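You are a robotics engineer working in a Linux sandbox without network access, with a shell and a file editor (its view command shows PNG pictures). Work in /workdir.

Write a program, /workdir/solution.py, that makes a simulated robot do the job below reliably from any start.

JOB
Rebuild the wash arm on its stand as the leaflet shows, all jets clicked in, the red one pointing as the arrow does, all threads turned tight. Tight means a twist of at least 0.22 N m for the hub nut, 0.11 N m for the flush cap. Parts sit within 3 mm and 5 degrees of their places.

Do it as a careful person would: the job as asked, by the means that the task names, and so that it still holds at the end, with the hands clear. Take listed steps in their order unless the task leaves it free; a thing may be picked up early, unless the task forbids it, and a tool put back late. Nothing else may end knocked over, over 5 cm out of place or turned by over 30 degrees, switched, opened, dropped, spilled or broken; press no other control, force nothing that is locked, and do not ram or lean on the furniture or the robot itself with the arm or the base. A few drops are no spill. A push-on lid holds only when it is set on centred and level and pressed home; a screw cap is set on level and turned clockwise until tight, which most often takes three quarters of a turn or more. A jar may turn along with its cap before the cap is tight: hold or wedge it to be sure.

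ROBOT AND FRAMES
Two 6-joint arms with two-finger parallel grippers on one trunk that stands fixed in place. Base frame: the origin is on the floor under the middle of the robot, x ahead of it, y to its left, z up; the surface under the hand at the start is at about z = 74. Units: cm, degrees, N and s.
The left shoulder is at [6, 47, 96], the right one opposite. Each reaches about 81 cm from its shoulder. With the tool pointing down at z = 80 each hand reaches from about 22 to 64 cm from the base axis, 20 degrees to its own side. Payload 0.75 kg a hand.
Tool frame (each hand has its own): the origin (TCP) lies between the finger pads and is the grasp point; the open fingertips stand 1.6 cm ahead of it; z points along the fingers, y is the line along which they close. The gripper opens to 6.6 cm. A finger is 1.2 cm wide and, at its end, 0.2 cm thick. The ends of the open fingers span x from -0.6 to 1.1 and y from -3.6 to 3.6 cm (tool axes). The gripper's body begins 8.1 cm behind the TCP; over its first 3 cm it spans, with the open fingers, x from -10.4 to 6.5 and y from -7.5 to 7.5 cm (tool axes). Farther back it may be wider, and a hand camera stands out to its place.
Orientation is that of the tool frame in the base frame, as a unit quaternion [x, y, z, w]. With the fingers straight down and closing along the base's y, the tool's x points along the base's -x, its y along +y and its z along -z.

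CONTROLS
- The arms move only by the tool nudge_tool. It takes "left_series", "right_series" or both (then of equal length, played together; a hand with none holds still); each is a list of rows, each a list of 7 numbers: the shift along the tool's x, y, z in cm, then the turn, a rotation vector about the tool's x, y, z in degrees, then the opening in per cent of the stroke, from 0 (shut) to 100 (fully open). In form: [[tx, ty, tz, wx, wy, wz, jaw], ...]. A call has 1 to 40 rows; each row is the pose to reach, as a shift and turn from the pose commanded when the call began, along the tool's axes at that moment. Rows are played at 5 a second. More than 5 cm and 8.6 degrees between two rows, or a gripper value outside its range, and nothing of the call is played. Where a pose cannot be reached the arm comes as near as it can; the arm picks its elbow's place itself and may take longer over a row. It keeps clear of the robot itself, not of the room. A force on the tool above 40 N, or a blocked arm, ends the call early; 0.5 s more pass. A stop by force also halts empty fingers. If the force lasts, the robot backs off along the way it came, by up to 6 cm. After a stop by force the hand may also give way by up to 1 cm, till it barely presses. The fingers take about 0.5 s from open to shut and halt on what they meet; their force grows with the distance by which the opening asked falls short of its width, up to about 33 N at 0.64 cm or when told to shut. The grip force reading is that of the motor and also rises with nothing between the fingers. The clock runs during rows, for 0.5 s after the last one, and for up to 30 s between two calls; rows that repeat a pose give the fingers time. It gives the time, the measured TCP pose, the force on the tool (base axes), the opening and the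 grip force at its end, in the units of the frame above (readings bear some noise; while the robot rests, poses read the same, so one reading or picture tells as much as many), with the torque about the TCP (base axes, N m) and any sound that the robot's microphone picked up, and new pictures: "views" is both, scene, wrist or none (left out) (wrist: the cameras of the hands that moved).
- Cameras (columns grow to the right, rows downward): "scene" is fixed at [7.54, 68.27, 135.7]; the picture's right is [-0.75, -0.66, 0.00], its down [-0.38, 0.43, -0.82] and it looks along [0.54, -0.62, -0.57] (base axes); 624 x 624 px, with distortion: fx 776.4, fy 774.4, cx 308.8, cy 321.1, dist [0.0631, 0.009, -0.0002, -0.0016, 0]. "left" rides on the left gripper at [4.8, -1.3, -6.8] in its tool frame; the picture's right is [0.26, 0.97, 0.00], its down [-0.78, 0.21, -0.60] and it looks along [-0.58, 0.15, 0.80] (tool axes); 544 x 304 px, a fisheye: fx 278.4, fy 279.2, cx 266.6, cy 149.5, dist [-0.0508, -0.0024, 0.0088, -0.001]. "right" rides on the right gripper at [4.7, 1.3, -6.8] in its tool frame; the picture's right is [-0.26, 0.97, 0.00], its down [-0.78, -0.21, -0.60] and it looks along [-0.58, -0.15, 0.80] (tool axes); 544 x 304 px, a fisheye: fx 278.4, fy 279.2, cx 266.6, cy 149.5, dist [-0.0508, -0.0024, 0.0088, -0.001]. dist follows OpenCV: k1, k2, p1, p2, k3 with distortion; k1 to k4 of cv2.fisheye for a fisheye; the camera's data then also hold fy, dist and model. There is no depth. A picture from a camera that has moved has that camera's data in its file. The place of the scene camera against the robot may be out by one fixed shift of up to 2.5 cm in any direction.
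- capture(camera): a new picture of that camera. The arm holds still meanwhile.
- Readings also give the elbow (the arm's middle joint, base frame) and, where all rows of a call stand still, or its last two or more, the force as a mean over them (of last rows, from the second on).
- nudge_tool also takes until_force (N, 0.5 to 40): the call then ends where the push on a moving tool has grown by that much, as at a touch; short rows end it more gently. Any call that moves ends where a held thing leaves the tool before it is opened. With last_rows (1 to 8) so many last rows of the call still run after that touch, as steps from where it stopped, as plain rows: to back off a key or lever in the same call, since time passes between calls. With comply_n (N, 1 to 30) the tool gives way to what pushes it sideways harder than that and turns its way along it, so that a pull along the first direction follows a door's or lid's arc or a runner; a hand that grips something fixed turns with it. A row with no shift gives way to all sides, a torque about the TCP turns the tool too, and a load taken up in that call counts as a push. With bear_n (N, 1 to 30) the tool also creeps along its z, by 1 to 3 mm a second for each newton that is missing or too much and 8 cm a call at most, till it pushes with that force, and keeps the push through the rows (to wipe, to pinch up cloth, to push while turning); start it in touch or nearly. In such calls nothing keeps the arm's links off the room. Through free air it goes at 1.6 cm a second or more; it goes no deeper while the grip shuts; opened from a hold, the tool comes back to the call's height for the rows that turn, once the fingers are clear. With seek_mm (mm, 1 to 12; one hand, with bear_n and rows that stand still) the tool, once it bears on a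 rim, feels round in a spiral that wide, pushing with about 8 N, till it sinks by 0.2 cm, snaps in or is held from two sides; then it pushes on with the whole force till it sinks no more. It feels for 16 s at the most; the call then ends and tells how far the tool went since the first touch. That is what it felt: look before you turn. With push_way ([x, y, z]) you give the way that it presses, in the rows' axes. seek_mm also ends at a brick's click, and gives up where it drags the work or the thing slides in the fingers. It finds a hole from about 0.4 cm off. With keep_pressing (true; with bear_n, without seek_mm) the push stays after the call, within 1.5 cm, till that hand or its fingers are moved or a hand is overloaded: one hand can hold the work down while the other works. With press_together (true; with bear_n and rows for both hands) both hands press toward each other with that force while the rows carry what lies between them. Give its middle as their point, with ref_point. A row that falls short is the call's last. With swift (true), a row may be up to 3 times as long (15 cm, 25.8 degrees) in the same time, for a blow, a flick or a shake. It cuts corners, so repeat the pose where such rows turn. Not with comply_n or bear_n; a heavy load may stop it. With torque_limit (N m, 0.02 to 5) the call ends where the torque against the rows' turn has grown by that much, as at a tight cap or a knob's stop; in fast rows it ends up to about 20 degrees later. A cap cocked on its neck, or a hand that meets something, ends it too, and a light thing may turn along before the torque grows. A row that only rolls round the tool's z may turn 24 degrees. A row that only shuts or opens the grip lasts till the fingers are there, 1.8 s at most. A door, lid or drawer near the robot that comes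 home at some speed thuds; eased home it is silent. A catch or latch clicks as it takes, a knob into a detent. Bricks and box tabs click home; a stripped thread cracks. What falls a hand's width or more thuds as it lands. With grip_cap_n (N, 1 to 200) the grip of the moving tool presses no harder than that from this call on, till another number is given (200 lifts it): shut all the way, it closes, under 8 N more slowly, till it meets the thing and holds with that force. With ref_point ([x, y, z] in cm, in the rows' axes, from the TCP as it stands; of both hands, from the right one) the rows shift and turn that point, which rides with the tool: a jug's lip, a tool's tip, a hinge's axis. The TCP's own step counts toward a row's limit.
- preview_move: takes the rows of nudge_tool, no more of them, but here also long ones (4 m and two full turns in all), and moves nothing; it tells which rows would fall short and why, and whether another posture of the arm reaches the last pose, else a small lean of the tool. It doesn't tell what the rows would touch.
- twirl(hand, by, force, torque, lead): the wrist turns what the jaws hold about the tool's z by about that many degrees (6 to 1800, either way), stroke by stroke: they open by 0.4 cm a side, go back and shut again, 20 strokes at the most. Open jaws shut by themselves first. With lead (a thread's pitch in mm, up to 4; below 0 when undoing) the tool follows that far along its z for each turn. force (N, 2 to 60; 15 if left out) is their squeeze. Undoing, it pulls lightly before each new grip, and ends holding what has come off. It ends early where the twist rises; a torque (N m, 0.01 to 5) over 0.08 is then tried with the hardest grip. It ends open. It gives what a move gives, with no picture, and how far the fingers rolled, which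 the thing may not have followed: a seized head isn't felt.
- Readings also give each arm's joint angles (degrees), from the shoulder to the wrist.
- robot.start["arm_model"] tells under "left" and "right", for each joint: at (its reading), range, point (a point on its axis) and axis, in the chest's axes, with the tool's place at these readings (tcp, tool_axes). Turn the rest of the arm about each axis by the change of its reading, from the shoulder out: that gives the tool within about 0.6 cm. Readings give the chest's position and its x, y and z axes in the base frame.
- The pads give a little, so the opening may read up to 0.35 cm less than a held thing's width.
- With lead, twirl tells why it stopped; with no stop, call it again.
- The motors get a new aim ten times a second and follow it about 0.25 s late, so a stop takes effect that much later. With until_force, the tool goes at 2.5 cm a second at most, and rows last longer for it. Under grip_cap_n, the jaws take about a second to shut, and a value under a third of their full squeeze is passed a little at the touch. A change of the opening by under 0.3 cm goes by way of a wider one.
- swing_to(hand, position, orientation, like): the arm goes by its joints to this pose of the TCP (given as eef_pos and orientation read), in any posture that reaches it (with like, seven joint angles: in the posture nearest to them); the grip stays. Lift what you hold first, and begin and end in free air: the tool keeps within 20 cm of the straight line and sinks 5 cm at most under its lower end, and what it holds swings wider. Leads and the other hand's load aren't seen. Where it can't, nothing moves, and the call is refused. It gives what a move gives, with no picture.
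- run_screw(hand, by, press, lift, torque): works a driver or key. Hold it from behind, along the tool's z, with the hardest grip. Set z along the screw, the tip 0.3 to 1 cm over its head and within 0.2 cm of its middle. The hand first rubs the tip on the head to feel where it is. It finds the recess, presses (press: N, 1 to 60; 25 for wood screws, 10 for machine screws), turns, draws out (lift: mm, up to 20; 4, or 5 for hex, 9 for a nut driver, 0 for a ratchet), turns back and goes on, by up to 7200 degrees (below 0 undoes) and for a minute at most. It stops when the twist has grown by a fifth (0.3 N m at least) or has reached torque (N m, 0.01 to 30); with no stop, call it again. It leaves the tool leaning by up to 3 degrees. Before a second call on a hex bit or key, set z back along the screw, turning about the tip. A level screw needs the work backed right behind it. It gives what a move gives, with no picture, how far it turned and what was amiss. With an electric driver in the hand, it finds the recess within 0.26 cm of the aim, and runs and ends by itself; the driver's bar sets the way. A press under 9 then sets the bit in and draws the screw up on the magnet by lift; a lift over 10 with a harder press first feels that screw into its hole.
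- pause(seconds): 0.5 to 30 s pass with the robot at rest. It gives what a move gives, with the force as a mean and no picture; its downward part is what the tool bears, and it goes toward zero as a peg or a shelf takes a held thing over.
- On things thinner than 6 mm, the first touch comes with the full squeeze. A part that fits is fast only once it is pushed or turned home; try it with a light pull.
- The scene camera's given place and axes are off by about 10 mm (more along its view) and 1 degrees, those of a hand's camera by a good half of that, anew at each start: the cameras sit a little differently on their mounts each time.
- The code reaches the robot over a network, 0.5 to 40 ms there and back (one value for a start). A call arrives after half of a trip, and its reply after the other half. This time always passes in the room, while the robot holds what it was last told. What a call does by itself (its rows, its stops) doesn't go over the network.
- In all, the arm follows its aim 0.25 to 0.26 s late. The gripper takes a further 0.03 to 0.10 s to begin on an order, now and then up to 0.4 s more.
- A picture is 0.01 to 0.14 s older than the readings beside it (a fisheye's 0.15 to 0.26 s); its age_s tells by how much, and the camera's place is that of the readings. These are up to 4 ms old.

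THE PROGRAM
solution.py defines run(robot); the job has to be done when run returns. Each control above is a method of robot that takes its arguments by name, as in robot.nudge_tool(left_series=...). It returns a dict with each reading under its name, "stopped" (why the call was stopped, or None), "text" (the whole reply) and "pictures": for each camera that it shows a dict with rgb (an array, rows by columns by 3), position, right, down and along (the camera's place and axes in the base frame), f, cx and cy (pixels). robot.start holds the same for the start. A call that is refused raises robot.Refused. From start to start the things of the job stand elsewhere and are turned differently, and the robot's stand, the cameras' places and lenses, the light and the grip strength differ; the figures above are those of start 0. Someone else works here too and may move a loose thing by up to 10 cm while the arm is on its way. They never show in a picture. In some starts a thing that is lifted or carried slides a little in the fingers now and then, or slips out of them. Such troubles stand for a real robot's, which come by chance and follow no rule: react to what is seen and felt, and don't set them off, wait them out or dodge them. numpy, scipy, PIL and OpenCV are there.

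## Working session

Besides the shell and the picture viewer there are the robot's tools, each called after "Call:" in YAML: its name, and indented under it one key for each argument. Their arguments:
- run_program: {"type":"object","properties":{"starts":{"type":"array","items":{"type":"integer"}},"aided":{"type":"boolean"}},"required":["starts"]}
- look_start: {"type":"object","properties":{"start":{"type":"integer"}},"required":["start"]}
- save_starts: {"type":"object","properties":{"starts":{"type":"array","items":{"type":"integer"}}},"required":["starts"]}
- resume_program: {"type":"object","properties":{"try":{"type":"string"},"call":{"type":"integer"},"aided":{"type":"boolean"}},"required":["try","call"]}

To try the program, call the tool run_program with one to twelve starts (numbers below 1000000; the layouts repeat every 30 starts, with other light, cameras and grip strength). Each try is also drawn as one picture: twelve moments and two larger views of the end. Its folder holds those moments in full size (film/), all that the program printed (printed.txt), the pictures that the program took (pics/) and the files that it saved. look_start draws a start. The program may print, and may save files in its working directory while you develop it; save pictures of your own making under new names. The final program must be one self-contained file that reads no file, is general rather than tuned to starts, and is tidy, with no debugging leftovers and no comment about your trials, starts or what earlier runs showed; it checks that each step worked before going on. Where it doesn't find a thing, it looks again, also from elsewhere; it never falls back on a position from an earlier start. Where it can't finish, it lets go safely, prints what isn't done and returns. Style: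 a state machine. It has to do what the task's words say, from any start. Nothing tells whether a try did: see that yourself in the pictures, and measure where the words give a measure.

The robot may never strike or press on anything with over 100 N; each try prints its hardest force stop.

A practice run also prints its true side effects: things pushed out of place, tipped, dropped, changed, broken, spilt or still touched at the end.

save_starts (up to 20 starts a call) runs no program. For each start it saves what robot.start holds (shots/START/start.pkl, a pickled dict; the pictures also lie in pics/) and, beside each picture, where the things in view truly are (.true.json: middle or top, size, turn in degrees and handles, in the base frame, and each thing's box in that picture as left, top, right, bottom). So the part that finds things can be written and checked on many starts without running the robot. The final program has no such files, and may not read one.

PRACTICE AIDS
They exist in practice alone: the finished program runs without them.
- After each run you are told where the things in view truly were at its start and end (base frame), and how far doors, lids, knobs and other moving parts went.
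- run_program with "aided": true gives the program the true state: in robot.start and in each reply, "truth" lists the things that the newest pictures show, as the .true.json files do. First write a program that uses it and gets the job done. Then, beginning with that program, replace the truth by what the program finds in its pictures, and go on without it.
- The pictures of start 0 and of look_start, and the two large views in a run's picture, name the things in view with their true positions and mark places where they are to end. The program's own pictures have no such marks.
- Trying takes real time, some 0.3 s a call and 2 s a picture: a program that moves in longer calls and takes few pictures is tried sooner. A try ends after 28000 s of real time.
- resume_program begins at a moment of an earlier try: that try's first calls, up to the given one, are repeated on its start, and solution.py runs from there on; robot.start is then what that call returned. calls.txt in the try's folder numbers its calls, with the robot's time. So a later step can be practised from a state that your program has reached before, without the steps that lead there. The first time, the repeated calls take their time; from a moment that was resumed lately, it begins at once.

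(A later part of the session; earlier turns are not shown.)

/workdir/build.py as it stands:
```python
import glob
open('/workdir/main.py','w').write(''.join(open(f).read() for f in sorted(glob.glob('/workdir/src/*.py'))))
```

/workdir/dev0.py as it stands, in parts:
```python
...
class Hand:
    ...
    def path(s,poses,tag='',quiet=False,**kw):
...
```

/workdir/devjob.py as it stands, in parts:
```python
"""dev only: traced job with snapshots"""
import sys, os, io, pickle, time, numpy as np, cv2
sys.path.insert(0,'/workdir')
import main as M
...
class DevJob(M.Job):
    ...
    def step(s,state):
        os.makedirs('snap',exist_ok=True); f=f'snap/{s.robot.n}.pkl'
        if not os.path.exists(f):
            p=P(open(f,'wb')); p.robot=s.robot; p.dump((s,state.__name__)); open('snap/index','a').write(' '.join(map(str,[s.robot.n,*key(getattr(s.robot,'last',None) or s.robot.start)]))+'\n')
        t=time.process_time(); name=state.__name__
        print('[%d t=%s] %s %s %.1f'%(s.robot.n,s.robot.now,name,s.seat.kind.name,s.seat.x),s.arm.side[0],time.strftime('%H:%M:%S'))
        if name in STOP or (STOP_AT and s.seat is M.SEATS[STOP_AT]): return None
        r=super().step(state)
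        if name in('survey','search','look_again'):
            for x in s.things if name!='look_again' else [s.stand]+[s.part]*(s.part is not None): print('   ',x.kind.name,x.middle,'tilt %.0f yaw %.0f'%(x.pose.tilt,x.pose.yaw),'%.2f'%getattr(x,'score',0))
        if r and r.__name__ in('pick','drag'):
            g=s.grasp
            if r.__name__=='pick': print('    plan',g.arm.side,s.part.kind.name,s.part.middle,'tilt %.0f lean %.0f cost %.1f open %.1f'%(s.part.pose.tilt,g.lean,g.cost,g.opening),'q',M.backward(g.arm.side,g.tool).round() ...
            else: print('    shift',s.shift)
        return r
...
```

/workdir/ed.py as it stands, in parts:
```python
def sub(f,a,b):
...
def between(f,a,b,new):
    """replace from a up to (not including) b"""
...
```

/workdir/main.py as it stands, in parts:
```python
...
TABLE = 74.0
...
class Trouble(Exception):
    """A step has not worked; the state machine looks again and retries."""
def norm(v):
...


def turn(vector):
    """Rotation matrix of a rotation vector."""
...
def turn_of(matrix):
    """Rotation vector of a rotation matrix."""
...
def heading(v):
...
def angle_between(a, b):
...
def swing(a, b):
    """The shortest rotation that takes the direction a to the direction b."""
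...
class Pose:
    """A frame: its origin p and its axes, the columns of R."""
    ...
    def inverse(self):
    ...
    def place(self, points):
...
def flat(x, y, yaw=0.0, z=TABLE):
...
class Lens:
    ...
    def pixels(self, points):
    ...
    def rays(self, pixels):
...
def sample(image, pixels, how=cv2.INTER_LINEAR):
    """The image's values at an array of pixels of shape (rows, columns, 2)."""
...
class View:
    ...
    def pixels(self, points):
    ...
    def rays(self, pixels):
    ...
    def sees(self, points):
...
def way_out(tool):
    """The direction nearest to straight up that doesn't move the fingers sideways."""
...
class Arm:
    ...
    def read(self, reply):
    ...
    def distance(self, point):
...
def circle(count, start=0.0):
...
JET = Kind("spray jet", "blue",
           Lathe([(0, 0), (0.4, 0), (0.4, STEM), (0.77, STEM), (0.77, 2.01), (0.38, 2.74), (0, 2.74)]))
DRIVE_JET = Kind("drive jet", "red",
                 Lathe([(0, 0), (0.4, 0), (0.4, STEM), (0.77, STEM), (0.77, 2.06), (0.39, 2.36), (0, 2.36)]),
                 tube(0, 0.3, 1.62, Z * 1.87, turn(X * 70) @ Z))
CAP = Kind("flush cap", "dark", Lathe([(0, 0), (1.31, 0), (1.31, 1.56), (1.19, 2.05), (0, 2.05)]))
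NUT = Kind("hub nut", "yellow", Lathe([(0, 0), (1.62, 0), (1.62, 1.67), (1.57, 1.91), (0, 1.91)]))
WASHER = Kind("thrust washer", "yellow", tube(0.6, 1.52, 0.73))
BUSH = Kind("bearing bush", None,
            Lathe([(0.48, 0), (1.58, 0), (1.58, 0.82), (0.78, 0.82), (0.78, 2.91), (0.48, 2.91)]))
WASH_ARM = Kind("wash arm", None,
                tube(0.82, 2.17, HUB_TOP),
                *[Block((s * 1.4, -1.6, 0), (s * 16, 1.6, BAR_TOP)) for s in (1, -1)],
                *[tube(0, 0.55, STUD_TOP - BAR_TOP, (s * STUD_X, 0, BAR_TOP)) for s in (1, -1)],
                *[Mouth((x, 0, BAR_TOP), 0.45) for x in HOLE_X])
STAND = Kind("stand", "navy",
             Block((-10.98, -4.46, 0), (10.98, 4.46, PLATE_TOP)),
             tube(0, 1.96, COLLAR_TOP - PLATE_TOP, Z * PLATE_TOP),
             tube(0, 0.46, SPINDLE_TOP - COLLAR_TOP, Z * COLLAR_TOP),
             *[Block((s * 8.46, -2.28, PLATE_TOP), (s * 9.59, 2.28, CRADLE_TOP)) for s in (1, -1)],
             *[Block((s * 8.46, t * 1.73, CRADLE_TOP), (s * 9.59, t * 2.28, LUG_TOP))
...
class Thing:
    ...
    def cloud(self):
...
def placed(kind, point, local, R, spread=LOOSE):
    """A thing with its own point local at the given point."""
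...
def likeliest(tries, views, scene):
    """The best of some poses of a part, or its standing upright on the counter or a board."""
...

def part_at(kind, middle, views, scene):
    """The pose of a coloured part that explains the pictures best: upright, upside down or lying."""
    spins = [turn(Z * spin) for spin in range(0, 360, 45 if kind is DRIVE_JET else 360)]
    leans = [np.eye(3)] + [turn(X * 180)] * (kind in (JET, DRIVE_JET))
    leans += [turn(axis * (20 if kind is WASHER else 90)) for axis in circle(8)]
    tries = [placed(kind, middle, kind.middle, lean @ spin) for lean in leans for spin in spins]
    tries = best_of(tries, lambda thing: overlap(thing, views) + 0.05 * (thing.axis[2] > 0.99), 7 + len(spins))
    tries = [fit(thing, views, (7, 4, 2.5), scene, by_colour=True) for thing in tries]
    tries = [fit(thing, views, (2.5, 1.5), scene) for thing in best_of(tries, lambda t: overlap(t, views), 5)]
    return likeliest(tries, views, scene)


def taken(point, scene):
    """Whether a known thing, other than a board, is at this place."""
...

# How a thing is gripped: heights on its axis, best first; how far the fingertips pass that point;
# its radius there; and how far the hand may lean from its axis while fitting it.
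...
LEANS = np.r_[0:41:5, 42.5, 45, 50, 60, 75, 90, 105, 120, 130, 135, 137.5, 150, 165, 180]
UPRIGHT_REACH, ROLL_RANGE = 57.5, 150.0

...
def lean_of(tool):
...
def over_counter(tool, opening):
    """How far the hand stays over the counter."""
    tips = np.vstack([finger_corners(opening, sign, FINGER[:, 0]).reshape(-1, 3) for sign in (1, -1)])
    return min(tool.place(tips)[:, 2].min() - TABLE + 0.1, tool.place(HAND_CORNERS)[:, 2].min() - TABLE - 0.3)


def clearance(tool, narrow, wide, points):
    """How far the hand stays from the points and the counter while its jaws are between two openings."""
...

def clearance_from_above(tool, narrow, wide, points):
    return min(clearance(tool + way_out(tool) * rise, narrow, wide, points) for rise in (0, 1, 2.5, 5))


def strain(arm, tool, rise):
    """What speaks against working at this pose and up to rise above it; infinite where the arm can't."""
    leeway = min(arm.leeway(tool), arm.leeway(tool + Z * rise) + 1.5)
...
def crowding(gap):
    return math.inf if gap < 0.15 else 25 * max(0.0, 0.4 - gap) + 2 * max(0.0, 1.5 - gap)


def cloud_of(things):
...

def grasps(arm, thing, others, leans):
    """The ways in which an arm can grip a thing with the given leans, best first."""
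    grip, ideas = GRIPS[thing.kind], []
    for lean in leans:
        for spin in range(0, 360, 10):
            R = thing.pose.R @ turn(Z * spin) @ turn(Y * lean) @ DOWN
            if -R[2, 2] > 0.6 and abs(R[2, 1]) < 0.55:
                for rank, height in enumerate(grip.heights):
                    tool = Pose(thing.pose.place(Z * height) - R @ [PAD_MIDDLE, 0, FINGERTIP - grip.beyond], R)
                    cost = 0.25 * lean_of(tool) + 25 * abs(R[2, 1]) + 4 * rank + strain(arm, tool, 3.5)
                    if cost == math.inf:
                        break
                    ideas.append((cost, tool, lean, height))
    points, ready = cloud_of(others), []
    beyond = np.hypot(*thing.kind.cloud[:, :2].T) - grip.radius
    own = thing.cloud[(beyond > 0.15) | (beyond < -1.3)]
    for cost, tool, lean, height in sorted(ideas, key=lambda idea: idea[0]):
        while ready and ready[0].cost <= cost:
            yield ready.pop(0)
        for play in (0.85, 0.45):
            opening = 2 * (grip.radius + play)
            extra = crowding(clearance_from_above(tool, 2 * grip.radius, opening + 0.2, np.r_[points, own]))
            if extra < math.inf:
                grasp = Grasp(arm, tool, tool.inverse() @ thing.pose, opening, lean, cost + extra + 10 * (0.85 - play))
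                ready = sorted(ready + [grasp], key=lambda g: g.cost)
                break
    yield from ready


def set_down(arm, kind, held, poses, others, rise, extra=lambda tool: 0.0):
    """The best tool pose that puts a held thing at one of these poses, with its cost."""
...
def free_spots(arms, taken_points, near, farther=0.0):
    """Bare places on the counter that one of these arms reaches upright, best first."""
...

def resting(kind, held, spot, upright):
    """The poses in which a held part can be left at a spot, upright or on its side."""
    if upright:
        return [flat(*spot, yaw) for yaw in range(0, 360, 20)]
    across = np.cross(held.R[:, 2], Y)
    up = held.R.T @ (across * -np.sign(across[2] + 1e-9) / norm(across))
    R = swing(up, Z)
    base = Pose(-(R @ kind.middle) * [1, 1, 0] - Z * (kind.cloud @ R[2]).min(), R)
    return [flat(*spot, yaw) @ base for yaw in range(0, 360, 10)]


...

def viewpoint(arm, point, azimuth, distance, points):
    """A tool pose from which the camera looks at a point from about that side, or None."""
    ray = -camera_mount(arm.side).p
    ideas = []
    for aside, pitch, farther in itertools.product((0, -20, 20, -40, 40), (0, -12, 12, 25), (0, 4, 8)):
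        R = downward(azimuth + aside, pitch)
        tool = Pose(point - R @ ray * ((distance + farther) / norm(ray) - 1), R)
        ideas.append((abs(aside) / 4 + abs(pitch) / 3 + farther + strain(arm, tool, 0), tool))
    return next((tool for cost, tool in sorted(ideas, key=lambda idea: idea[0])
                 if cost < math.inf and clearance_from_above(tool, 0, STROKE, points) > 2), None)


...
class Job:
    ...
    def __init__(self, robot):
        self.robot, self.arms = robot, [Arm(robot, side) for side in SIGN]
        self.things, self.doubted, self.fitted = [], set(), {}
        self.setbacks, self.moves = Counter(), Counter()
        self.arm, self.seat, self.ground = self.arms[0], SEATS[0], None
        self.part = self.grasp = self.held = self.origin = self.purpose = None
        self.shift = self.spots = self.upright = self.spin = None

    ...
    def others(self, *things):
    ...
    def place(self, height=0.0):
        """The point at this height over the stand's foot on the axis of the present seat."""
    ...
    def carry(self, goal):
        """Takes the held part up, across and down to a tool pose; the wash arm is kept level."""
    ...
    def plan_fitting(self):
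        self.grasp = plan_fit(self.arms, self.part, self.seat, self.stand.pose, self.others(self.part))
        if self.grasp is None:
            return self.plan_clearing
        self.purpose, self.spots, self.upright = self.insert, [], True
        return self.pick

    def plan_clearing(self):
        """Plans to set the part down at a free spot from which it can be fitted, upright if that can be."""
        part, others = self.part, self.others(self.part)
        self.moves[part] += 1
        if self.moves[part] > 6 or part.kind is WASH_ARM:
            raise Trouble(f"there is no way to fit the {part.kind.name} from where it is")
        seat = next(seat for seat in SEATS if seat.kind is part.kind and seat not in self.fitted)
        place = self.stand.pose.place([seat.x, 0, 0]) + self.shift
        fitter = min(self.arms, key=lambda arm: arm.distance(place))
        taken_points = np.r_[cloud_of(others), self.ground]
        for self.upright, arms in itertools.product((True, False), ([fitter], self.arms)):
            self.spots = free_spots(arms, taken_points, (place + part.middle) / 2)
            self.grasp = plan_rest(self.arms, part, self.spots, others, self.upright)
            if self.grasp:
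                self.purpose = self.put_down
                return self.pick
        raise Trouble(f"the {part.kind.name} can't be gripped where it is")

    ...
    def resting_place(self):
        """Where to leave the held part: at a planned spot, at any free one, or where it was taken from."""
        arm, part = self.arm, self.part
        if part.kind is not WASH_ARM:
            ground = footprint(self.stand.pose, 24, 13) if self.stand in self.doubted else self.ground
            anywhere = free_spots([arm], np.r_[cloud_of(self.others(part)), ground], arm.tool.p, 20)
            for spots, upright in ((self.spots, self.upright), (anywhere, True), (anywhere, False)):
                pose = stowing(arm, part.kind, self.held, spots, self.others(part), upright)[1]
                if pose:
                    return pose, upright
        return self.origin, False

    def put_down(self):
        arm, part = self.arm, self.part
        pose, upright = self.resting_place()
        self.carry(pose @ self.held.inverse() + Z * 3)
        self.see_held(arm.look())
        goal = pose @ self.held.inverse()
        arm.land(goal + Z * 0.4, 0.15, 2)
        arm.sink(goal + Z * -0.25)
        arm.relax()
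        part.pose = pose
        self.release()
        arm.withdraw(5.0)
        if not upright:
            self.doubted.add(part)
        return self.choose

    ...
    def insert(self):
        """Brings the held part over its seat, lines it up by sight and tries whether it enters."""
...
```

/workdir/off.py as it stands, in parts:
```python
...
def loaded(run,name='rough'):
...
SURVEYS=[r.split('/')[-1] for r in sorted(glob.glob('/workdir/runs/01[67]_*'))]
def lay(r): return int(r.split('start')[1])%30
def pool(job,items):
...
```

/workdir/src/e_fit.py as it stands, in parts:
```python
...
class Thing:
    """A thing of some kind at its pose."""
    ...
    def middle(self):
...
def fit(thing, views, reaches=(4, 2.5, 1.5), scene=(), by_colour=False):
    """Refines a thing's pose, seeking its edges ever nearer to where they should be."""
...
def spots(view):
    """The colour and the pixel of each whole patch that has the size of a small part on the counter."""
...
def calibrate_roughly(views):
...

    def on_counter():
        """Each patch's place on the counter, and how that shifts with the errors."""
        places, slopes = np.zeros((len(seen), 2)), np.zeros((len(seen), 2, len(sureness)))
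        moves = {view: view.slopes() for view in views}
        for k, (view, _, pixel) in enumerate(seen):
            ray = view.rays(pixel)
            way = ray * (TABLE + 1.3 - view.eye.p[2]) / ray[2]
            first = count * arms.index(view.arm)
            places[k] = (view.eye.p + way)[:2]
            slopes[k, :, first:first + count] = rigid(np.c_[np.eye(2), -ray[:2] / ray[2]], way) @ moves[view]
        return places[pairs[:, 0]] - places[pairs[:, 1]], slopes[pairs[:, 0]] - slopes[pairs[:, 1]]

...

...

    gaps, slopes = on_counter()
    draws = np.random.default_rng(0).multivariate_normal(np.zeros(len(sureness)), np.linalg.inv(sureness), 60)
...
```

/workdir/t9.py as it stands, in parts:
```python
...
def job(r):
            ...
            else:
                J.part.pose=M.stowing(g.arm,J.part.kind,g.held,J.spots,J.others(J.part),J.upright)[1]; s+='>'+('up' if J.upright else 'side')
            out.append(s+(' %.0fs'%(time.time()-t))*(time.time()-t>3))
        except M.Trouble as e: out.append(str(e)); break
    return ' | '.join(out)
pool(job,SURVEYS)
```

View /workdir/v/a.png

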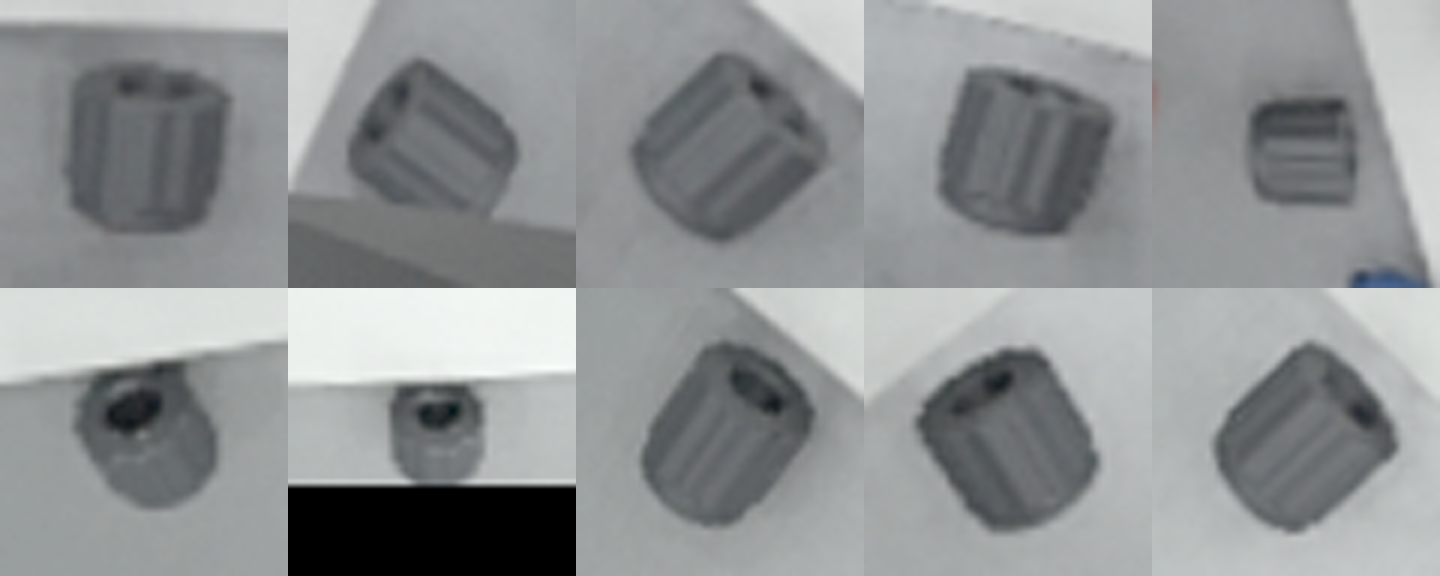

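```bash
cd /workdir; export OMP_NUM_THREADS=1 OPENBLAS_NUM_THREADS=1; cat > /tmp/e3.py <<'E'
import sys; sys.path.insert(0,'/workdir')
from ed import *
between('g','# How a thing is gripped','UPRIGHT_REACH, ROLL','''# How a thing is gripped: heights on its axis, best first; how far the fingertips pass that point; its radius
# there; how far the hand may lean from its axis while fitting it; and the tilt from which it rights itself.
Grip = namedtuple("Grip", "heights beyond radius lean rights")
GRIPS = {JET: Grip((1.45, 1.25, 1.7), 0.3, 0.77, 15, 0), DRIVE_JET: Grip((1.45, 1.2, 1.7, 0.9), 0.3, 0.77, 15, 0),
         CAP: Grip((1.1, 1.5), 0.5, 1.31, 0, 22), NUT: Grip((1.0, 1.4), 0.5, 1.62, 0, 30),
         WASHER: Grip((0.4, 0.5, 0.6), 0.2, 1.52, 20, 30), BUSH: Grip((1.8, 2.2), 0.5, 0.78, 5, 35),
         WASH_ARM: Grip((1.6, 2.2, 2.65), 0.6, 2.17, 35, 0), STAND: Grip((2.3, 2.6), 0.6, 1.96, 0, 0)}
LEANS = np.r_[0:41:5, 42.5, 45:81:5, 90, 105, 120, 130, 135, 137.5]
''')
sub('g','''def clearance_from_above(tool, narrow, wide, points):
    return min(clearance(tool + way_out(tool) * rise, narrow, wide, points) for rise in (0, 1, 2.5, 5))
''','''def clearance_from_above(tool, narrow, wide, points):
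    gap = clearance(tool, narrow, wide, points)
    if gap < LEAST_GAP:
        return gap
    return min(gap, *[clearance(tool + way_out(tool) * rise, narrow, wide, points) for rise in (1, 2.5, 5)])
''')
sub('g','math.inf if gap < 0.15 else','math.inf if gap < LEAST_GAP else')
sub('g','UPRIGHT_REACH, ROLL_RANGE = 57.5, 150.0','UPRIGHT_REACH, ROLL_RANGE, LEAST_GAP = 57.5, 150.0, 0.15')
sub('g','def grasps(arm, thing, others, leans):','def grasps(arm, thing, others, leans, spins=range(0, 360, 10)):')
sub('g','        for spin in range(0, 360, 10):\n            R = thing','        for spin in spins:\n            R = thing')
sub('g','''    points, ready = cloud_of(others), []
''','''    points, ready = cloud_of(others if ideas else []), []
''')
between('g','def resting(','def viewpoint(','''def on_counter(kind, R):
    """The pose of a part with these axes that touches the counter under its middle, at the origin."""
    return Pose(-(R @ kind.middle) * [1, 1, 0] - Z * (kind.cloud @ R[2]).min(), R)


def beds(arms, kind, spots, others):
    """Spots with headings at which a part that lies on its side can be gripped so as to stand it up, best first."""
    lying, headings, found = on_counter(kind, turn(Y * 90) @ turn(Z * 20)), range(0, 360, 12), []
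    for spot in spots:
        costs = np.full((2, len(headings)), math.inf)
        for (way, (lean, spin)), (k, yaw), arm in itertools.product(enumerate(((-50, -20), (42.5, 160))),
                                                                    enumerate(headings), arms):
            if arm.distance(np.r_[spot, 0]) < 70:
                for grasp in itertools.islice(grasps(arm, Thing(kind, flat(*spot, yaw) @ lying), others, [lean], [spin]), 1):
                    costs[way, k] = min(costs[way, k], grasp.cost)
        costs = np.minimum(costs, 80)
        costs = (2 * costs + np.roll(costs, 1, 1) + np.roll(costs, -1, 1)).min(0) / 4
        found += [(costs[k], (*spot, headings[k])) for k in np.argsort(costs)[:3] if costs[k] < 60]
    return [bed for _, bed in sorted(found)]


def resting(kind, held, spot):
    """The poses in which a held part can be left at a spot: upright, or on its side if the spot has a heading."""
    if len(spot) == 2:
        pointing = held.R[2]
        lean = angle_between(pointing, -Z)
        R = turn(turn_of(swing(pointing, -Z)) * np.clip(lean - 35, 0, GRIPS[kind].rights) / max(lean, 1.0))
        return [flat(*spot, yaw) @ on_counter(kind, R) for yaw in range(0, 360, 20)]
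    across = np.cross(held.R[:, 2], Y)
    R = swing(held.R.T @ (across * -np.sign(across[2] + 1e-9) / norm(across)), Z)
    return [flat(*spot[:2], spot[2] - heading(R[:, 2])) @ on_counter(kind, R)]


def stowing(arm, kind, held, spots, others):
    """The best pose in which to leave a held part at one of the spots, with its cost."""
    best, rank = (math.inf, None), 0.0
    for spot in spots:
        poses = resting(kind, held, spot)
        lean = lean_of(poses[0] @ held.inverse())
        if lean > 55 or rank > min(8, best[0] - 0.3 * lean):
            break
        if arm.distance(poses[0].p) < 59.5 + 20 * math.sin(math.radians(lean)):
            cost, tool = set_down(arm, kind, held, poses, others, 3.5)
            if cost + rank + 0.3 * lean < best[0]:
                best = cost + rank + 0.3 * lean, tool @ held
            rank += 1.0 if len(spot) == 2 else 0.25
    return best


def plan_rest(arms, thing, spots, others):
    """A grasp by which a part can be left at one of the spots, or None."""
    best, upright = (math.inf, None), all(len(spot) == 2 for spot in spots)
    sizes = LEANS[LEANS <= 50 + GRIPS[thing.kind].rights] if upright else LEANS[LEANS >= 40]
    for arm, size, sign in itertools.product(arms, sizes, (1, -1)):
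        for grasp in itertools.islice(grasps(arm, thing, others, [sign * size]), 2 if size or sign > 0 else 0):
            if grasp.cost < best[0]:
                cost = grasp.cost + stowing(arm, thing.kind, grasp.held, spots, others)[0]
                best = min(best, (cost, grasp), key=lambda option: option[0])
    return best[1]


''')
between('h','        for self.upright, arms in','''        raise Trouble(f"the {part.kind.name} can't be gripped''','''        for arms, upright in (([fitter], True), (self.arms, True), (self.arms, False)):
            self.spots = free_spots(arms, taken_points, (place + part.middle) / 2)
            if not upright:
                self.spots = beds(arms, part.kind, self.spots[:30], others)
            self.grasp = plan_rest(self.arms, part, self.spots, others)
            if self.grasp:
                self.purpose = self.put_down
                return self.pick
''')
between('h','            for spots, upright in ((self.spots','''        self.carry(pose @''','''            for spots in (self.spots, anywhere, [(*spot, yaw) for spot in anywhere[:5] for yaw in range(0, 360, 60)]):
                pose = stowing(arm, part.kind, self.held, spots, self.others(part))[1]
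                if pose:
                    return pose
        return self.origin

    def put_down(self):
        arm, part, pose = self.arm, self.part, self.resting_place()
''')
sub('h','        if not upright:\n            self.doubted.add(part)','        if pose.tilt > 1:\n            self.doubted.add(part)')
sub('h','self.purpose, self.spots, self.upright = self.insert, [], True','self.purpose, self.spots = self.insert, []')
sub('h','self.shift = self.spots = self.upright = self.spin = None','self.shift = self.spots = self.spin = None')
sub('f','''    return likeliest(tries, views, scene)


def taken''','''    best = likeliest(tries, views, scene)
    if kind in (CAP, NUT) and hollow(best, 1, views) > hollow(best, -1, views):
        score, best = best.score, placed(kind, best.middle, kind.middle, best.pose.R @ turn(X * 180))
        fit(best, views, (2.5, 1.5), scene).score = score
    return best


def taken''')
sub('f','''def part_at(''','''def hollow(thing, end, views):
    """Above 0 where the views show a dark hole in a part's top (end 1) or underside (-1), below 0 where it is plain."""
    points = thing.pose.place(np.r_[circle(8) * 0.25, circle(8) * 1.0] + thing.kind.middle * (1 + end))
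    evidence = 0.0
    for view in views:
        facing = -end * thing.axis @ view.rays(view.pixels(points[0]))
        if facing > 0.25 and view.sees(points).all():
            levels = sample(view.rgb, view.pixels(points)[None])[0]
            evidence += facing * (0.85 - levels[:8].mean() / (levels[8:].mean() + 1))
    return evidence


def part_at(''')
sub('e','''    def on_counter():
        """Each patch's''','''    def mismatch():
        """Each patch's''')
s=open('src/e_fit.py').read().replace('= on_counter()','= mismatch()'); open('src/e_fit.py','w').write(s)
sub('e','"""Each patch\'s place on the counter, and how that shifts with the errors."""','"""How far apart each two patches lie on the counter, and how that changes with the errors."""')
sub('devjob.py',"s.upright if s.purpose.__name__!='insert' else ''","len(s.spots[0]) if s.spots else ''")
sub('t9.py',"J.spots,J.others(J.part),J.upright)[1]; s+='>'+('up' if J.upright else 'side')","""J.spots,J.others(J.part))[1]; up=len(J.spots[0])==2; s+='>'+('up%d'%J.part.pose.tilt if up else 'side')
                if up: J.part.pose=M.flat(*J.part.middle[:2],J.part.pose.yaw)
                elif J.part.kind is M.DRIVE_JET: J.part.pose=M.flat(*J.part.middle[:2],M.heading(J.part.axis))@M.on_counter(M.DRIVE_JET,M.turn(M.Y*90)@M.turn(M.Z*(18 if (J.part.pose.R[:,1]@np.cross(M.Z,J.part.axis))>0 else 162)))""")
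sub('t9.py',"pool(job,SURVEYS)","import sys\npool(job,[r for r in SURVEYS if len(sys.argv)<2 or str(lay(r)) in sys.argv[1:]])")
sub('t9.py',"            out.append(s+","            if s[0]=='L' or time.time()-t>6: out.append(s+")
E
python3 /tmp/e3.py; python3 build.py; cat > t16.py <<'E'
from off import *
for r in SURVEYS:
    A,V,T=loaded(r,'fine')
    print(lay(r),' '.join('%s t%.0f %.2f/%.2f'%(t.kind.name[-3:],t.pose.tilt,M.hollow(t,1,V),M.hollow(t,-1,V)) for t in T if t.kind in (M.CAP,M.NUT)))
E
python3 t16.py; time python3 t9.py 1 12 13 16 22 28
```

```text
1 nut t17 -0.31/0.00 cap t0 -0.86/0.00 cap t95 0.00/-0.08
7 nut t0 -0.55/0.00 cap t0 -0.13/0.00 cap t1 -0.27/0.00
8 nut t0 -0.60/0.00 cap t0 -1.40/0.00 cap t0 -0.93/0.00
9 nut t0 -0.67/0.00 cap t0 -0.95/0.00 cap t0 -0.75/0.00
12 nut t0 -0.61/0.00 cap t0 -0.48/0.00 cap t93 0.00/1.55
13 nut t0 -0.61/0.00 cap t0 -1.56/0.00 cap t0 -0.92/0.00
16 nut t0 -0.77/0.00 cap t0 -1.07/0.00 cap t0 -1.27/0.00
17 nut t0 -0.61/0.00 cap t0 -0.46/0.00 cap t0 -0.41/0.00
19 nut t0 -0.35/0.00 cap t0 -0.36/0.00 cap t23 0.01/0.00
22 nut t22 -0.64/0.00 cap t0 -1.56/0.00 cap t0 -0.45/0.00
23 nut t0 -0.64/0.00 cap t0 -0.77/0.00 cap t1 -0.21/0.00
28 nut t0 -0.53/0.00 cap t0 -1.78/0.00 cap t0 -1.41/0.00
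== 1 | drag [-20.  -8.] ('l', -20, 6) | Lflc:r-65 c11>up22 | Lspj:r-90 c3>side 12s | Lspj:r-50 c13>up0 | Lspj:r-40 c12>up0
== 12 | drag [-9. -7.] ('r', 5, 3) | Lflc:r105 c8>side 7s | Lflc:r-60 c8>up21
== 13 | drag [-25.  -5.] ('l', -20, 9) | Ldrj:r120 c15>side 11s | Ldrj:r-50 c29>up0
== 16 | drag [-29.   4.] ('r', -25, 10) | Lthw:l5 c15 | Lspj:r-90 c7>side 9s | Lspj:r-50 c13>up0
== 22 | drag [-23.   7.] ('r', -15, 6) | hun:l25 c13>up0 8s | Ldrj:r-90 c8>side 15s | Ldrj:r-50 c29>up0
== 28 | drag [-24.   5.] ('r', -30, 10) | Lspj:r-50 c21>up0 | the drive jet can't be gripped where it is
real	2m9.323s
user	4m11.380s
sys	0m0.255s
```

```bash
cd /workdir; export OMP_NUM_THREADS=1 OPENBLAS_NUM_THREADS=1; python3 - <<'E'
from ed import *
sub('f','np.r_[circle(8) * 0.25, circle(8) * 1.0]','np.r_[circle(8) * 0.3, circle(8) * 1.0]')
sub('f','''            levels = sample(view.rgb, view.pixels(points)[None])[0]
            evidence += facing * (0.85 - levels[:8].mean() / (levels[8:].mean() + 1))''','''            levels = sample(view.rgb, view.pixels(points)[None])[0].mean(1)
            evidence += facing * (0.72 - np.percentile(levels[:8], 25) / (np.median(levels[8:]) + 1))''')
sub('f','hollow(best, 1, views) > hollow(best, -1, views):','hollow(best, 1, views) > hollow(best, -1, views) + 0.1:')
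E
python3 build.py; python3 t16.py; cat > t17.py <<'E'
from off import *
r=[r for r in SURVEYS if lay(r)==28][0]
A,V,T=loaded(r,'fine'); t=[t for t in T if t.kind is M.DRIVE_JET][0]; O=[x for x in T if x is not t and x.kind in M.BOARDS]
for x in T:
    if M.norm(x.middle-t.middle)<20: print(x.kind.name,x.middle,x.pose.yaw, M.cKDTree(x.cloud).query(t.middle)[0])
a=A['right']
for lean in (-120,-105,-90,-75,-60,-50,50,60,75,90,105,120):
    for spin in range(0,360,10):
        R=t.pose.R@M.turn(M.Z*spin)@M.turn(M.Y*lean)@M.DOWN
        if -R[2,2]>.6 and abs(R[2,1])<.55:
            for h in (1.2,.9):
                tool=M.Pose(t.pose.place(M.Z*h)-R@[M.PAD_MIDDLE,0,M.FINGERTIP-.3],R); s=M.strain(a,tool,3.5)
                own=t.cloud[np.hypot(*t.kind.cloud[:,:2].T)-.77>.15]
                if s<1e9: print(lean,spin,h,'roll %.0f strain %.0f table %.2f own %.2f others %.2f'%(np.degrees(np.arcsin(R[2,1])),s,M.over_counter(tool,2.64),M.clearance(tool+M.Z*50,1.54,2.64,own+M.Z*50),M.clearance_from_above(tool+M.Z*50,1.54,2.64,M.cloud_of(O)+M.Z*50)))
E
python3 t17.py | head -50
```

```text
1 nut t17 -0.60/0.00 cap t0 -1.03/0.00 cap t95 0.00/-0.08
7 nut t0 -0.88/0.00 cap t0 -0.69/0.00 cap t1 -0.63/0.00
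8 nut t0 -1.05/0.00 cap t0 -1.77/0.00 cap t0 -1.29/0.00
9 nut t0 -1.14/0.00 cap t0 -1.40/0.00 cap t0 -1.00/0.00
12 nut t0 -1.03/0.00 cap t0 -0.95/0.00 cap t93 0.00/1.26
13 nut t0 -1.07/0.00 cap t0 -1.79/0.00 cap t0 -1.33/0.00
16 nut t0 -1.46/0.00 cap t0 -1.38/0.00 cap t0 -1.65/0.00
17 nut t0 -1.16/0.00 cap t0 -0.84/0.00 cap t0 -0.55/0.00
19 nut t0 -0.69/0.00 cap t0 -0.70/0.00 cap t23 -0.27/0.00
22 nut t22 -1.27/0.00 cap t0 -2.23/0.00 cap t0 -1.14/0.00
23 nut t0 -1.12/0.00 cap t0 -1.03/0.00 cap t1 -0.56/0.00
28 nut t0 -0.93/0.00 cap t0 -2.35/0.00 cap t0 -1.89/0.00
jet board [ 51.27 -31.5   74.84] -0.46024104502741514 5.831449100678669
drive jet [ 67.54 -38.21  74.54] -150.1784026656416 0.30595846239364394
-105 320 1.2 roll -28 strain 8 table -0.42 own 0.48 others 2.17
-105 320 0.9 roll -28 strain 9 table -0.42 own 0.64 others 2.21
-105 330 1.2 roll -18 strain 22 table -0.21 own 0.40 others 2.81
-105 330 0.9 roll -18 strain 25 table -0.20 own 0.50 others 2.84
-90 320 1.2 roll -28 strain 1 table -0.32 own 0.41 others 1.68
-90 320 0.9 roll -28 strain 1 table -0.32 own 0.68 others 1.75
-90 330 1.2 roll -18 strain 7 table -0.10 own 0.38 others 2.25
-90 330 0.9 roll -18 strain 7 table -0.10 own 0.68 others 2.42
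-75 320 1.2 roll -28 strain 5 table -0.41 own 0.53 others 0.86
-75 320 0.9 roll -28 strain 5 table -0.41 own 0.82 others 0.80
-75 330 1.2 roll -18 strain 0 table -0.20 own 0.48 others 1.71
-75 330 0.9 roll -18 strain 1 table -0.20 own 0.74 others 1.83
-75 340 1.2 roll -8 strain 11 table 0.04 own 0.35 others 2.22
-75 340 0.9 roll -8 strain 11 table 0.04 own 0.61 others 2.42
-60 320 1.2 roll -28 strain 0 table -1.00 own 0.55 others -1.15
-60 320 0.9 roll -28 strain 0 table -0.99 own 0.75 others -1.03
-60 330 1.2 roll -18 strain 0 table -0.28 own 0.38 others -0.25
-60 330 0.9 roll -18 strain 0 table -0.27 own 0.59 others -0.25
-60 340 1.2 roll -8 strain 6 table -0.04 own 0.21 others 0.66
-60 340 0.9 roll -8 strain 7 table -0.04 own 0.41 others 0.59
-50 320 1.2 roll -28 strain 0 table -3.19 own 0.45 others -2.26
-50 320 0.9 roll -28 strain 0 table -3.18 own 0.61 others -2.31
-50 330 1.2 roll -18 strain 2 table -1.96 own 0.27 others -1.74
-50 330 0.9 roll -18 strain 3 table -1.96 own 0.43 others -1.69
-50 340 1.2 roll -8 strain 22 table -0.68 own 0.08 others -1.02
-50 340 0.9 roll -8 strain 23 table -0.67 own 0.23 others -0.92
50 140 1.2 roll 28 strain 0 table -0.55 own 0.45 others -0.78
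50 140 0.9 roll 28 strain 0 table -0.55 own 0.63 others -0.80
50 150 1.2 roll 18 strain 1 table -0.35 own 0.29 others -0.33
50 150 0.9 roll 18 strain 1 table -0.35 own 0.47 others -0.39
50 160 1.2 roll 8 strain 17 table -0.12 own 0.12 others 0.07
50 160 0.9 roll 8 strain 18 table -0.11 own 0.30 others 0.09
60 140 1.2 roll 28 strain 0 table -0.51 own 0.52 others -0.01
60 140 0.9 roll 28 strain 0 table -0.51 own 0.74 others 0.07
60 150 1.2 roll 18 strain 0 table -0.31 own 0.38 others 0.62
60 150 0.9 roll 18 strain 0 table -0.31 own 0.60 others 0.52
60 160 1.2 roll 8 strain 7 table -0.08 own 0.23 others 1.15
60 160 0.9 roll 8 strain 8 table -0.07 own 0.45 others 1.06
75 140 1.2 roll 28 strain 4 table -0.43 own 0.46 others 1.24
75 140 0.9 roll 28 strain 4 table -0.43 own 0.75 others 1.30
75 150 1.2 roll 18 strain 3 table -0.22 own 0.41 others 1.87
75 150 0.9 roll 18 strain 4 table -0.22 own 0.68 others 1.91
75 160 1.2 roll 8 strain 15 table 0.02 own 0.31 others 2.41
75 160 0.9 roll 8 strain 15 table 0.02 own 0.58 others 2.42
90 140 1.2 roll 28 strain 6 table -0.32 own 0.41 others 1.76
90 140 0.9 roll 28 strain 7 table -0.32 own 0.61 others 1.81
90 150 1.2 roll 18 strain 13 table -0.10 own 0.31 others 2.37
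90 150 0.9 roll 18 strain 13 table -0.10 own 0.61 others 2.42
```

```bash
cd /workdir; export OMP_NUM_THREADS=1 OPENBLAS_NUM_THREADS=1; python3 - <<'E'
from ed import *
sub('g','min() - TABLE + 0.1, tool.place','min() - TABLE + 0.33, tool.place')
sub('g','"""How far the hand stays over the counter."""','"""How far the hand stays over the counter; the fingertips may all but touch it."""')
E
python3 build.py; time python3 t9.py 28 19
```

```text
== 19 | drag [-25.   7.] ('r', -20, 8) | Lspj:r-90 c2>side 9s | Lspj:r42 c13>up0
== 28 | drag [-24.   5.] ('r', -25, 10) | Lspj:r-50 c21>up0 | Ldrj:r-80 c30>side 11s | Ldrj:r-50 c29>up0
real	0m38.749s
user	1m7.451s
sys	0m0.178s
```

Call:
run_program:
  starts: [61,72,88]

```text
start 61: the program ran to its end; ended at 1811 s after 1056 calls; force stops 0; side effects: none; picture: runs/026_start61/film.png
truly, at the start (base frame, cm): service stand middle [53.3, 6.2, 78.7], turned -23.0 degrees; bearing bush middle [46.8, 41.8, 75.5], turned 23.0 degrees; wash arm middle [43.1, 23.7, 76.8], turned -171.0 degrees; thrust washer middle [58.2, 44.2, 74.4], turned -84.0 degrees; hub nut middle [71.1, 39.3, 75.5], turned -156.0 degrees; flush cap middle [40.2, -17.8, 75.1], turned 83.0 degrees; flush cap middle [54.5, -42.0, 75.3], turned -4.0 degrees; spray jet middle [60.7, -41.0, 75.1], turned 174.0 degrees; spray jet middle [44.7, -17.7, 74.8], turned 171.0 degrees; spray jet middle [54.5, -31.2, 76.2], turned 129.0 degrees; spray jet middle [35.7, -21.4, 75.4], turned 53.0 degrees; spray jet middle [35.1, -2.9, 75.4], turned -156.0 degrees; drive jet middle [52.1, -45.9, 75.4], turned -121.0 degrees; jet board middle [52.0, -31.0, 74.9], turned -90.0 degrees; arm board middle [57.0, 29.0, 74.7], turned -90.0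 degrees
truly, at the end (base frame, cm): service stand middle [34.0, -2.6, 78.7], turned -30.0 degrees; bearing bush middle [34.0, -2.6, 78.9], turned -18.0 degrees; wash arm middle [34.0, -2.6, 80.0], turned 150.0 degrees; thrust washer middle [34.0, -2.6, 81.5], turned -140.0 degrees; hub nut middle [34.0, -2.6, 82.9], turned -173.0 degrees; flush cap middle [46.3, -9.8, 81.3], turned 137.0 degrees; flush cap middle [21.6, 4.6, 81.2], turned -137.0 degrees; spray jet middle [30.1, -0.4, 80.7], turned -151.0 degrees; spray jet middle [27.5, 1.1, 80.7], turned 6.0 degrees; spray jet middle [37.9, -4.9, 80.8], turned 158.0 degrees; spray jet middle [40.5, -6.4, 80.7], turned 56.0 degrees; spray jet middle [43.1, -7.8, 80.6], turned -153.0 degrees; drive jet middle [25.1, 3.0, 80.6], turned 149.0 degrees; jet board middle [52.0, -31.0, 74.9], turned -90.0 degrees; arm board middle [57.0, 29.0, 74.7], turned -90.0 degrees

start 72: the program ran to its end; ended at 313 s after 178 calls; force stops 9, the hardest at 40 N; side effects: wa arm is still touched; picture: runs/026_start72/film.png
truly, at the start (base frame, cm): service stand middle [41.7, 0.5, 78.7], turned 1.0 degrees; bearing bush middle [29.7, 13.7, 75.5], turned -148.0 degrees; wash arm middle [71.9, 26.4, 76.5], turned 10.0 degrees; thrust washer middle [42.5, 27.7, 75.0], turned -94.0 degrees; hub nut middle [39.8, 34.1, 75.0], turned 176.0 degrees; flush cap middle [64.4, -37.1, 75.3], turned 84.0 degrees; flush cap middle [61.9, -20.5, 75.1], turned 102.0 degrees; spray jet middle [43.5, -26.3, 75.4], turned -25.0 degrees; spray jet middle [48.4, -21.7, 75.4], turned -177.0 degrees; spray jet middle [38.7, -32.0, 75.4], turned 40.0 degrees; spray jet middle [50.6, -25.2, 75.4], turned 178.0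 degrees; spray jet middle [47.6, -49.1, 75.4], turned 102.0 degrees; drive jet middle [38.2, -42.8, 75.4], turned -14.0 degrees; jet board middle [52.0, -36.0, 74.9], turned -90.0 degrees; arm board middle [59.5, 25.9, 74.7], turned -90.0 degrees; wash arm leaflet middle [78.5, -9.3, 87.3], turned -88.0 degrees
truly, at the end (base frame, cm): service stand middle [32.8, -6.8, 78.7], turned -3.0 degrees; bearing bush middle [32.9, -6.8, 78.9], turned -151.0 degrees; wash arm middle [72.0, 26.4, 79.7], turned 15.0 degrees; thrust washer middle [42.5, 27.7, 75.0], turned -94.0 degrees; hub nut middle [39.8, 34.1, 75.0], turned 176.0 degrees; flush cap middle [64.4, -37.1, 75.3], turned 84.0 degrees; flush cap middle [61.9, -20.5, 75.1], turned 102.0 degrees; spray jet middle [43.5, -26.3, 75.4], turned -25.0 degrees; spray jet middle [48.4, -21.7, 75.4], turned -177.0 degrees; spray jet middle [38.7, -32.0, 75.4], turned 40.0 degrees; spray jet middle [50.6, -25.2, 75.4], turned 178.0 degrees; spray jet middle [47.6, -49.1, 75.4], turned 102.0 degrees; drive jet middle [38.2, -42.8, 75.4], turned -14.0 degrees; arm board middle [59.5, 25.9, 74.7], turned -90.0 degrees; jet board middle [52.0, -36.0, 74.9], turned -90.0 degrees; wash arm leaflet middle [78.5, -9.3, 87.3], turned -88.0 degrees

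start 88: the program ran to its end; ended at 1699 s after 1058 calls; force stops 7, the hardest at 40 N; side effects: none; picture: runs/026_start88/film.png
truly, at the start (base frame, cm): service stand middle [58.4, -5.8, 78.7], turned -74.0 degrees; bearing bush middle [53.9, 32.5, 76.3], turned 125.0 degrees; wash arm middle [49.7, 16.4, 75.7], turned 0.0 degrees; thrust washer middle [45.3, 37.7, 74.9], turned -13.0 degrees; hub nut middle [43.4, 28.3, 75.8], turned -68.0 degrees; flush cap middle [39.5, 2.4, 75.1], turned -154.0 degrees; flush cap middle [34.6, -18.8, 75.1], turned -115.0 degrees; spray jet middle [38.2, -5.1, 75.4], turned 131.0 degrees; spray jet middle [39.9, -41.9, 75.4], turned -96.0 degrees; spray jet middle [38.7, -25.0, 75.4], turned -149.0 degrees; spray jet middle [47.6, -30.3, 75.6], turned 82.0 degrees; spray jet middle [46.9, -41.7, 75.4], turned 151.0 degrees; drive jet middle [68.6, -37.4, 74.7], turned -152.0 degrees; jet board middle [52.0, -31.0, 74.9], turned -90.0 degrees; arm board middle [58.5, 29.0, 74.7], turned -85.0 degrees
truly, at the end (base frame, cm): service stand middle [35.2, -0.7, 78.7], turned -75.0 degrees; wash arm middle [35.3, -0.8, 80.0], turned -75.0 degrees; thrust washer middle [35.2, -0.7, 81.5], turned -94.0 degrees; hub nut middle [35.2, -0.7, 82.9], turned -50.0 degrees; flush cap middle [31.5, 13.0, 81.3], turned -8.0 degrees; flush cap middle [39.1, -14.6, 81.3], turned 15.0 degrees; spray jet middle [32.5, 9.3, 80.7], turned 149.0 degrees; spray jet middle [34.1, 3.5, 80.7], turned -108.0 degrees; spray jet middle [33.3, 6.4, 80.7], turned -140.0 degrees; spray jet middle [37.2, -8.1, 80.6], turned 134.0 degrees; spray jet middle [36.4, -5.1, 80.8], turned -165.0 degrees; drive jet middle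 [38.5, -55.9, 74.7], turned 83.0 degrees; jet board middle [52.0, -31.0, 74.9], turned -90.0 degrees; arm board middle [58.5, 29.0, 74.7], turned -85.0 degrees
```

```bash
cd /workdir; cat > s.sh <<'E'
#!/bin/bash
# s.sh runprefix : troubles and milestones
for d in /workdir/runs/$1*; do echo "== $d"; grep -n "^[a-zA-Z]\|heard: [^s]\|Error\|\] check\|\] drag" $d/out.txt | awk '/\] check|\] drag/{gsub(/[0-9]*:\[/,""); printf "%s:%s%s ",$1,substr($3,1,1),substr($4,1,5); n=1; next} {if(n)print ""; n=0; print substr($0,1,150)}'; done
E
chmod +x s.sh; ./s.sh 026
```

```text
== /workdir/runs/026_start61
104:dbeari 173:cbeari 216:cwash 264:cthrus 
151:hub nut, put_down: the left arm was stopped: out of reach
156:hub nut, put_down: the left arm was stopped: out of reach
406:chub 470:cflush 564:cflush 609:cspray 
374:     heard: pop
701:cspray 731:cspray 
457:     heard: pop
801:cspray 963:cspray 996:cdrive 
649:flush cap, review: the flush cap no longer sits
1034:cflush 
696:cpu 122.6 calls 1056 time 1810.5
== /workdir/runs/026_start72
76:dbeari 143:cbeari 
70:wash arm, pick: the left arm was stopped: stopped in row 9 (left hand): the force on the tool passed its limit at 40 N (the readings are from after
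73:wash arm, recover: the left arm was stopped: stopped in row 4 (left hand): the force on the tool passed its limit at 40 N (the readings are from af
76:wash arm, recover: the left arm was stopped: stopped in row 5 (left hand): the force on the tool passed its limit at 40 N (the readings are from af
79:wash arm, recover: the left arm was stopped: stopped in row 6 (left hand): the force on the tool passed its limit at 40 N (the readings are from af
82:wash arm, recover: the left arm was stopped: stopped in row 7 (left hand): the force on the tool passed its limit at 40 N (the readings are from af
85:wash arm, recover: the left arm was stopped: stopped in row 6 (left hand): the force on the tool passed its limit at 40 N (the readings are from af
88:wash arm, recover: the left arm was stopped: stopped in row 7 (left hand): the force on the tool passed its limit at 40 N (the readings are from af
91:wash arm, recover: the left arm was stopped: stopped in row 6 (left hand): the force on the tool passed its limit at 40 N (the readings are from af
94:wash arm, recover: the left arm was stopped: stopped in row 7 (left hand): the force on the tool passed its limit at 40 N (the readings are from af
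98:wash arm, put_down: the wash arm doesn't show between the fingers
99:cpu 43.3 calls 178 time 313.1
== /workdir/runs/026_start88
120:dbeari 184:cbeari 219:cwash 260:cthrus 339:chub 385:cflush 583:cflush 618:cspray 667:cspray 
541:spray jet, insert: the spray jet doesn't go on
878:cspray 908:cspray 
615:     heard: pop
988:cspray 
677:     heard: pop
701:drive jet, put_down: the right arm was stopped: stopped in row 23 (right hand): the force on the tool passed its limit at 40 N (the readings are f
705:drive jet, put_down: the right arm was stopped: stopped in row 5 (right hand): the force on the tool passed its limit at 40 N (the readings are fr
709:drive jet, put_down: the right arm was stopped: stopped in row 7 (right hand): the force on the tool passed its limit at 40 N (the readings are fr
713:drive jet, put_down: the right arm was stopped: stopped in row 7 (right hand): the force on the tool passed its limit at 40 N (the readings are fr
723:drive jet, look_again: the right arm was stopped: stopped in row 21 (right hand): the force on the tool passed its limit at 40 N (the readings are
731:drive jet, look_again: the right arm was stopped: stopped in row 22 (right hand): the force on the tool passed its limit at 40 N (the readings are
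739:drive jet, look_again: the right arm was stopped: stopped in row 22 (right hand): the force on the tool passed its limit at 40 N (the readings are
746:cpu 110.3 calls 1058 time 1699.2
```

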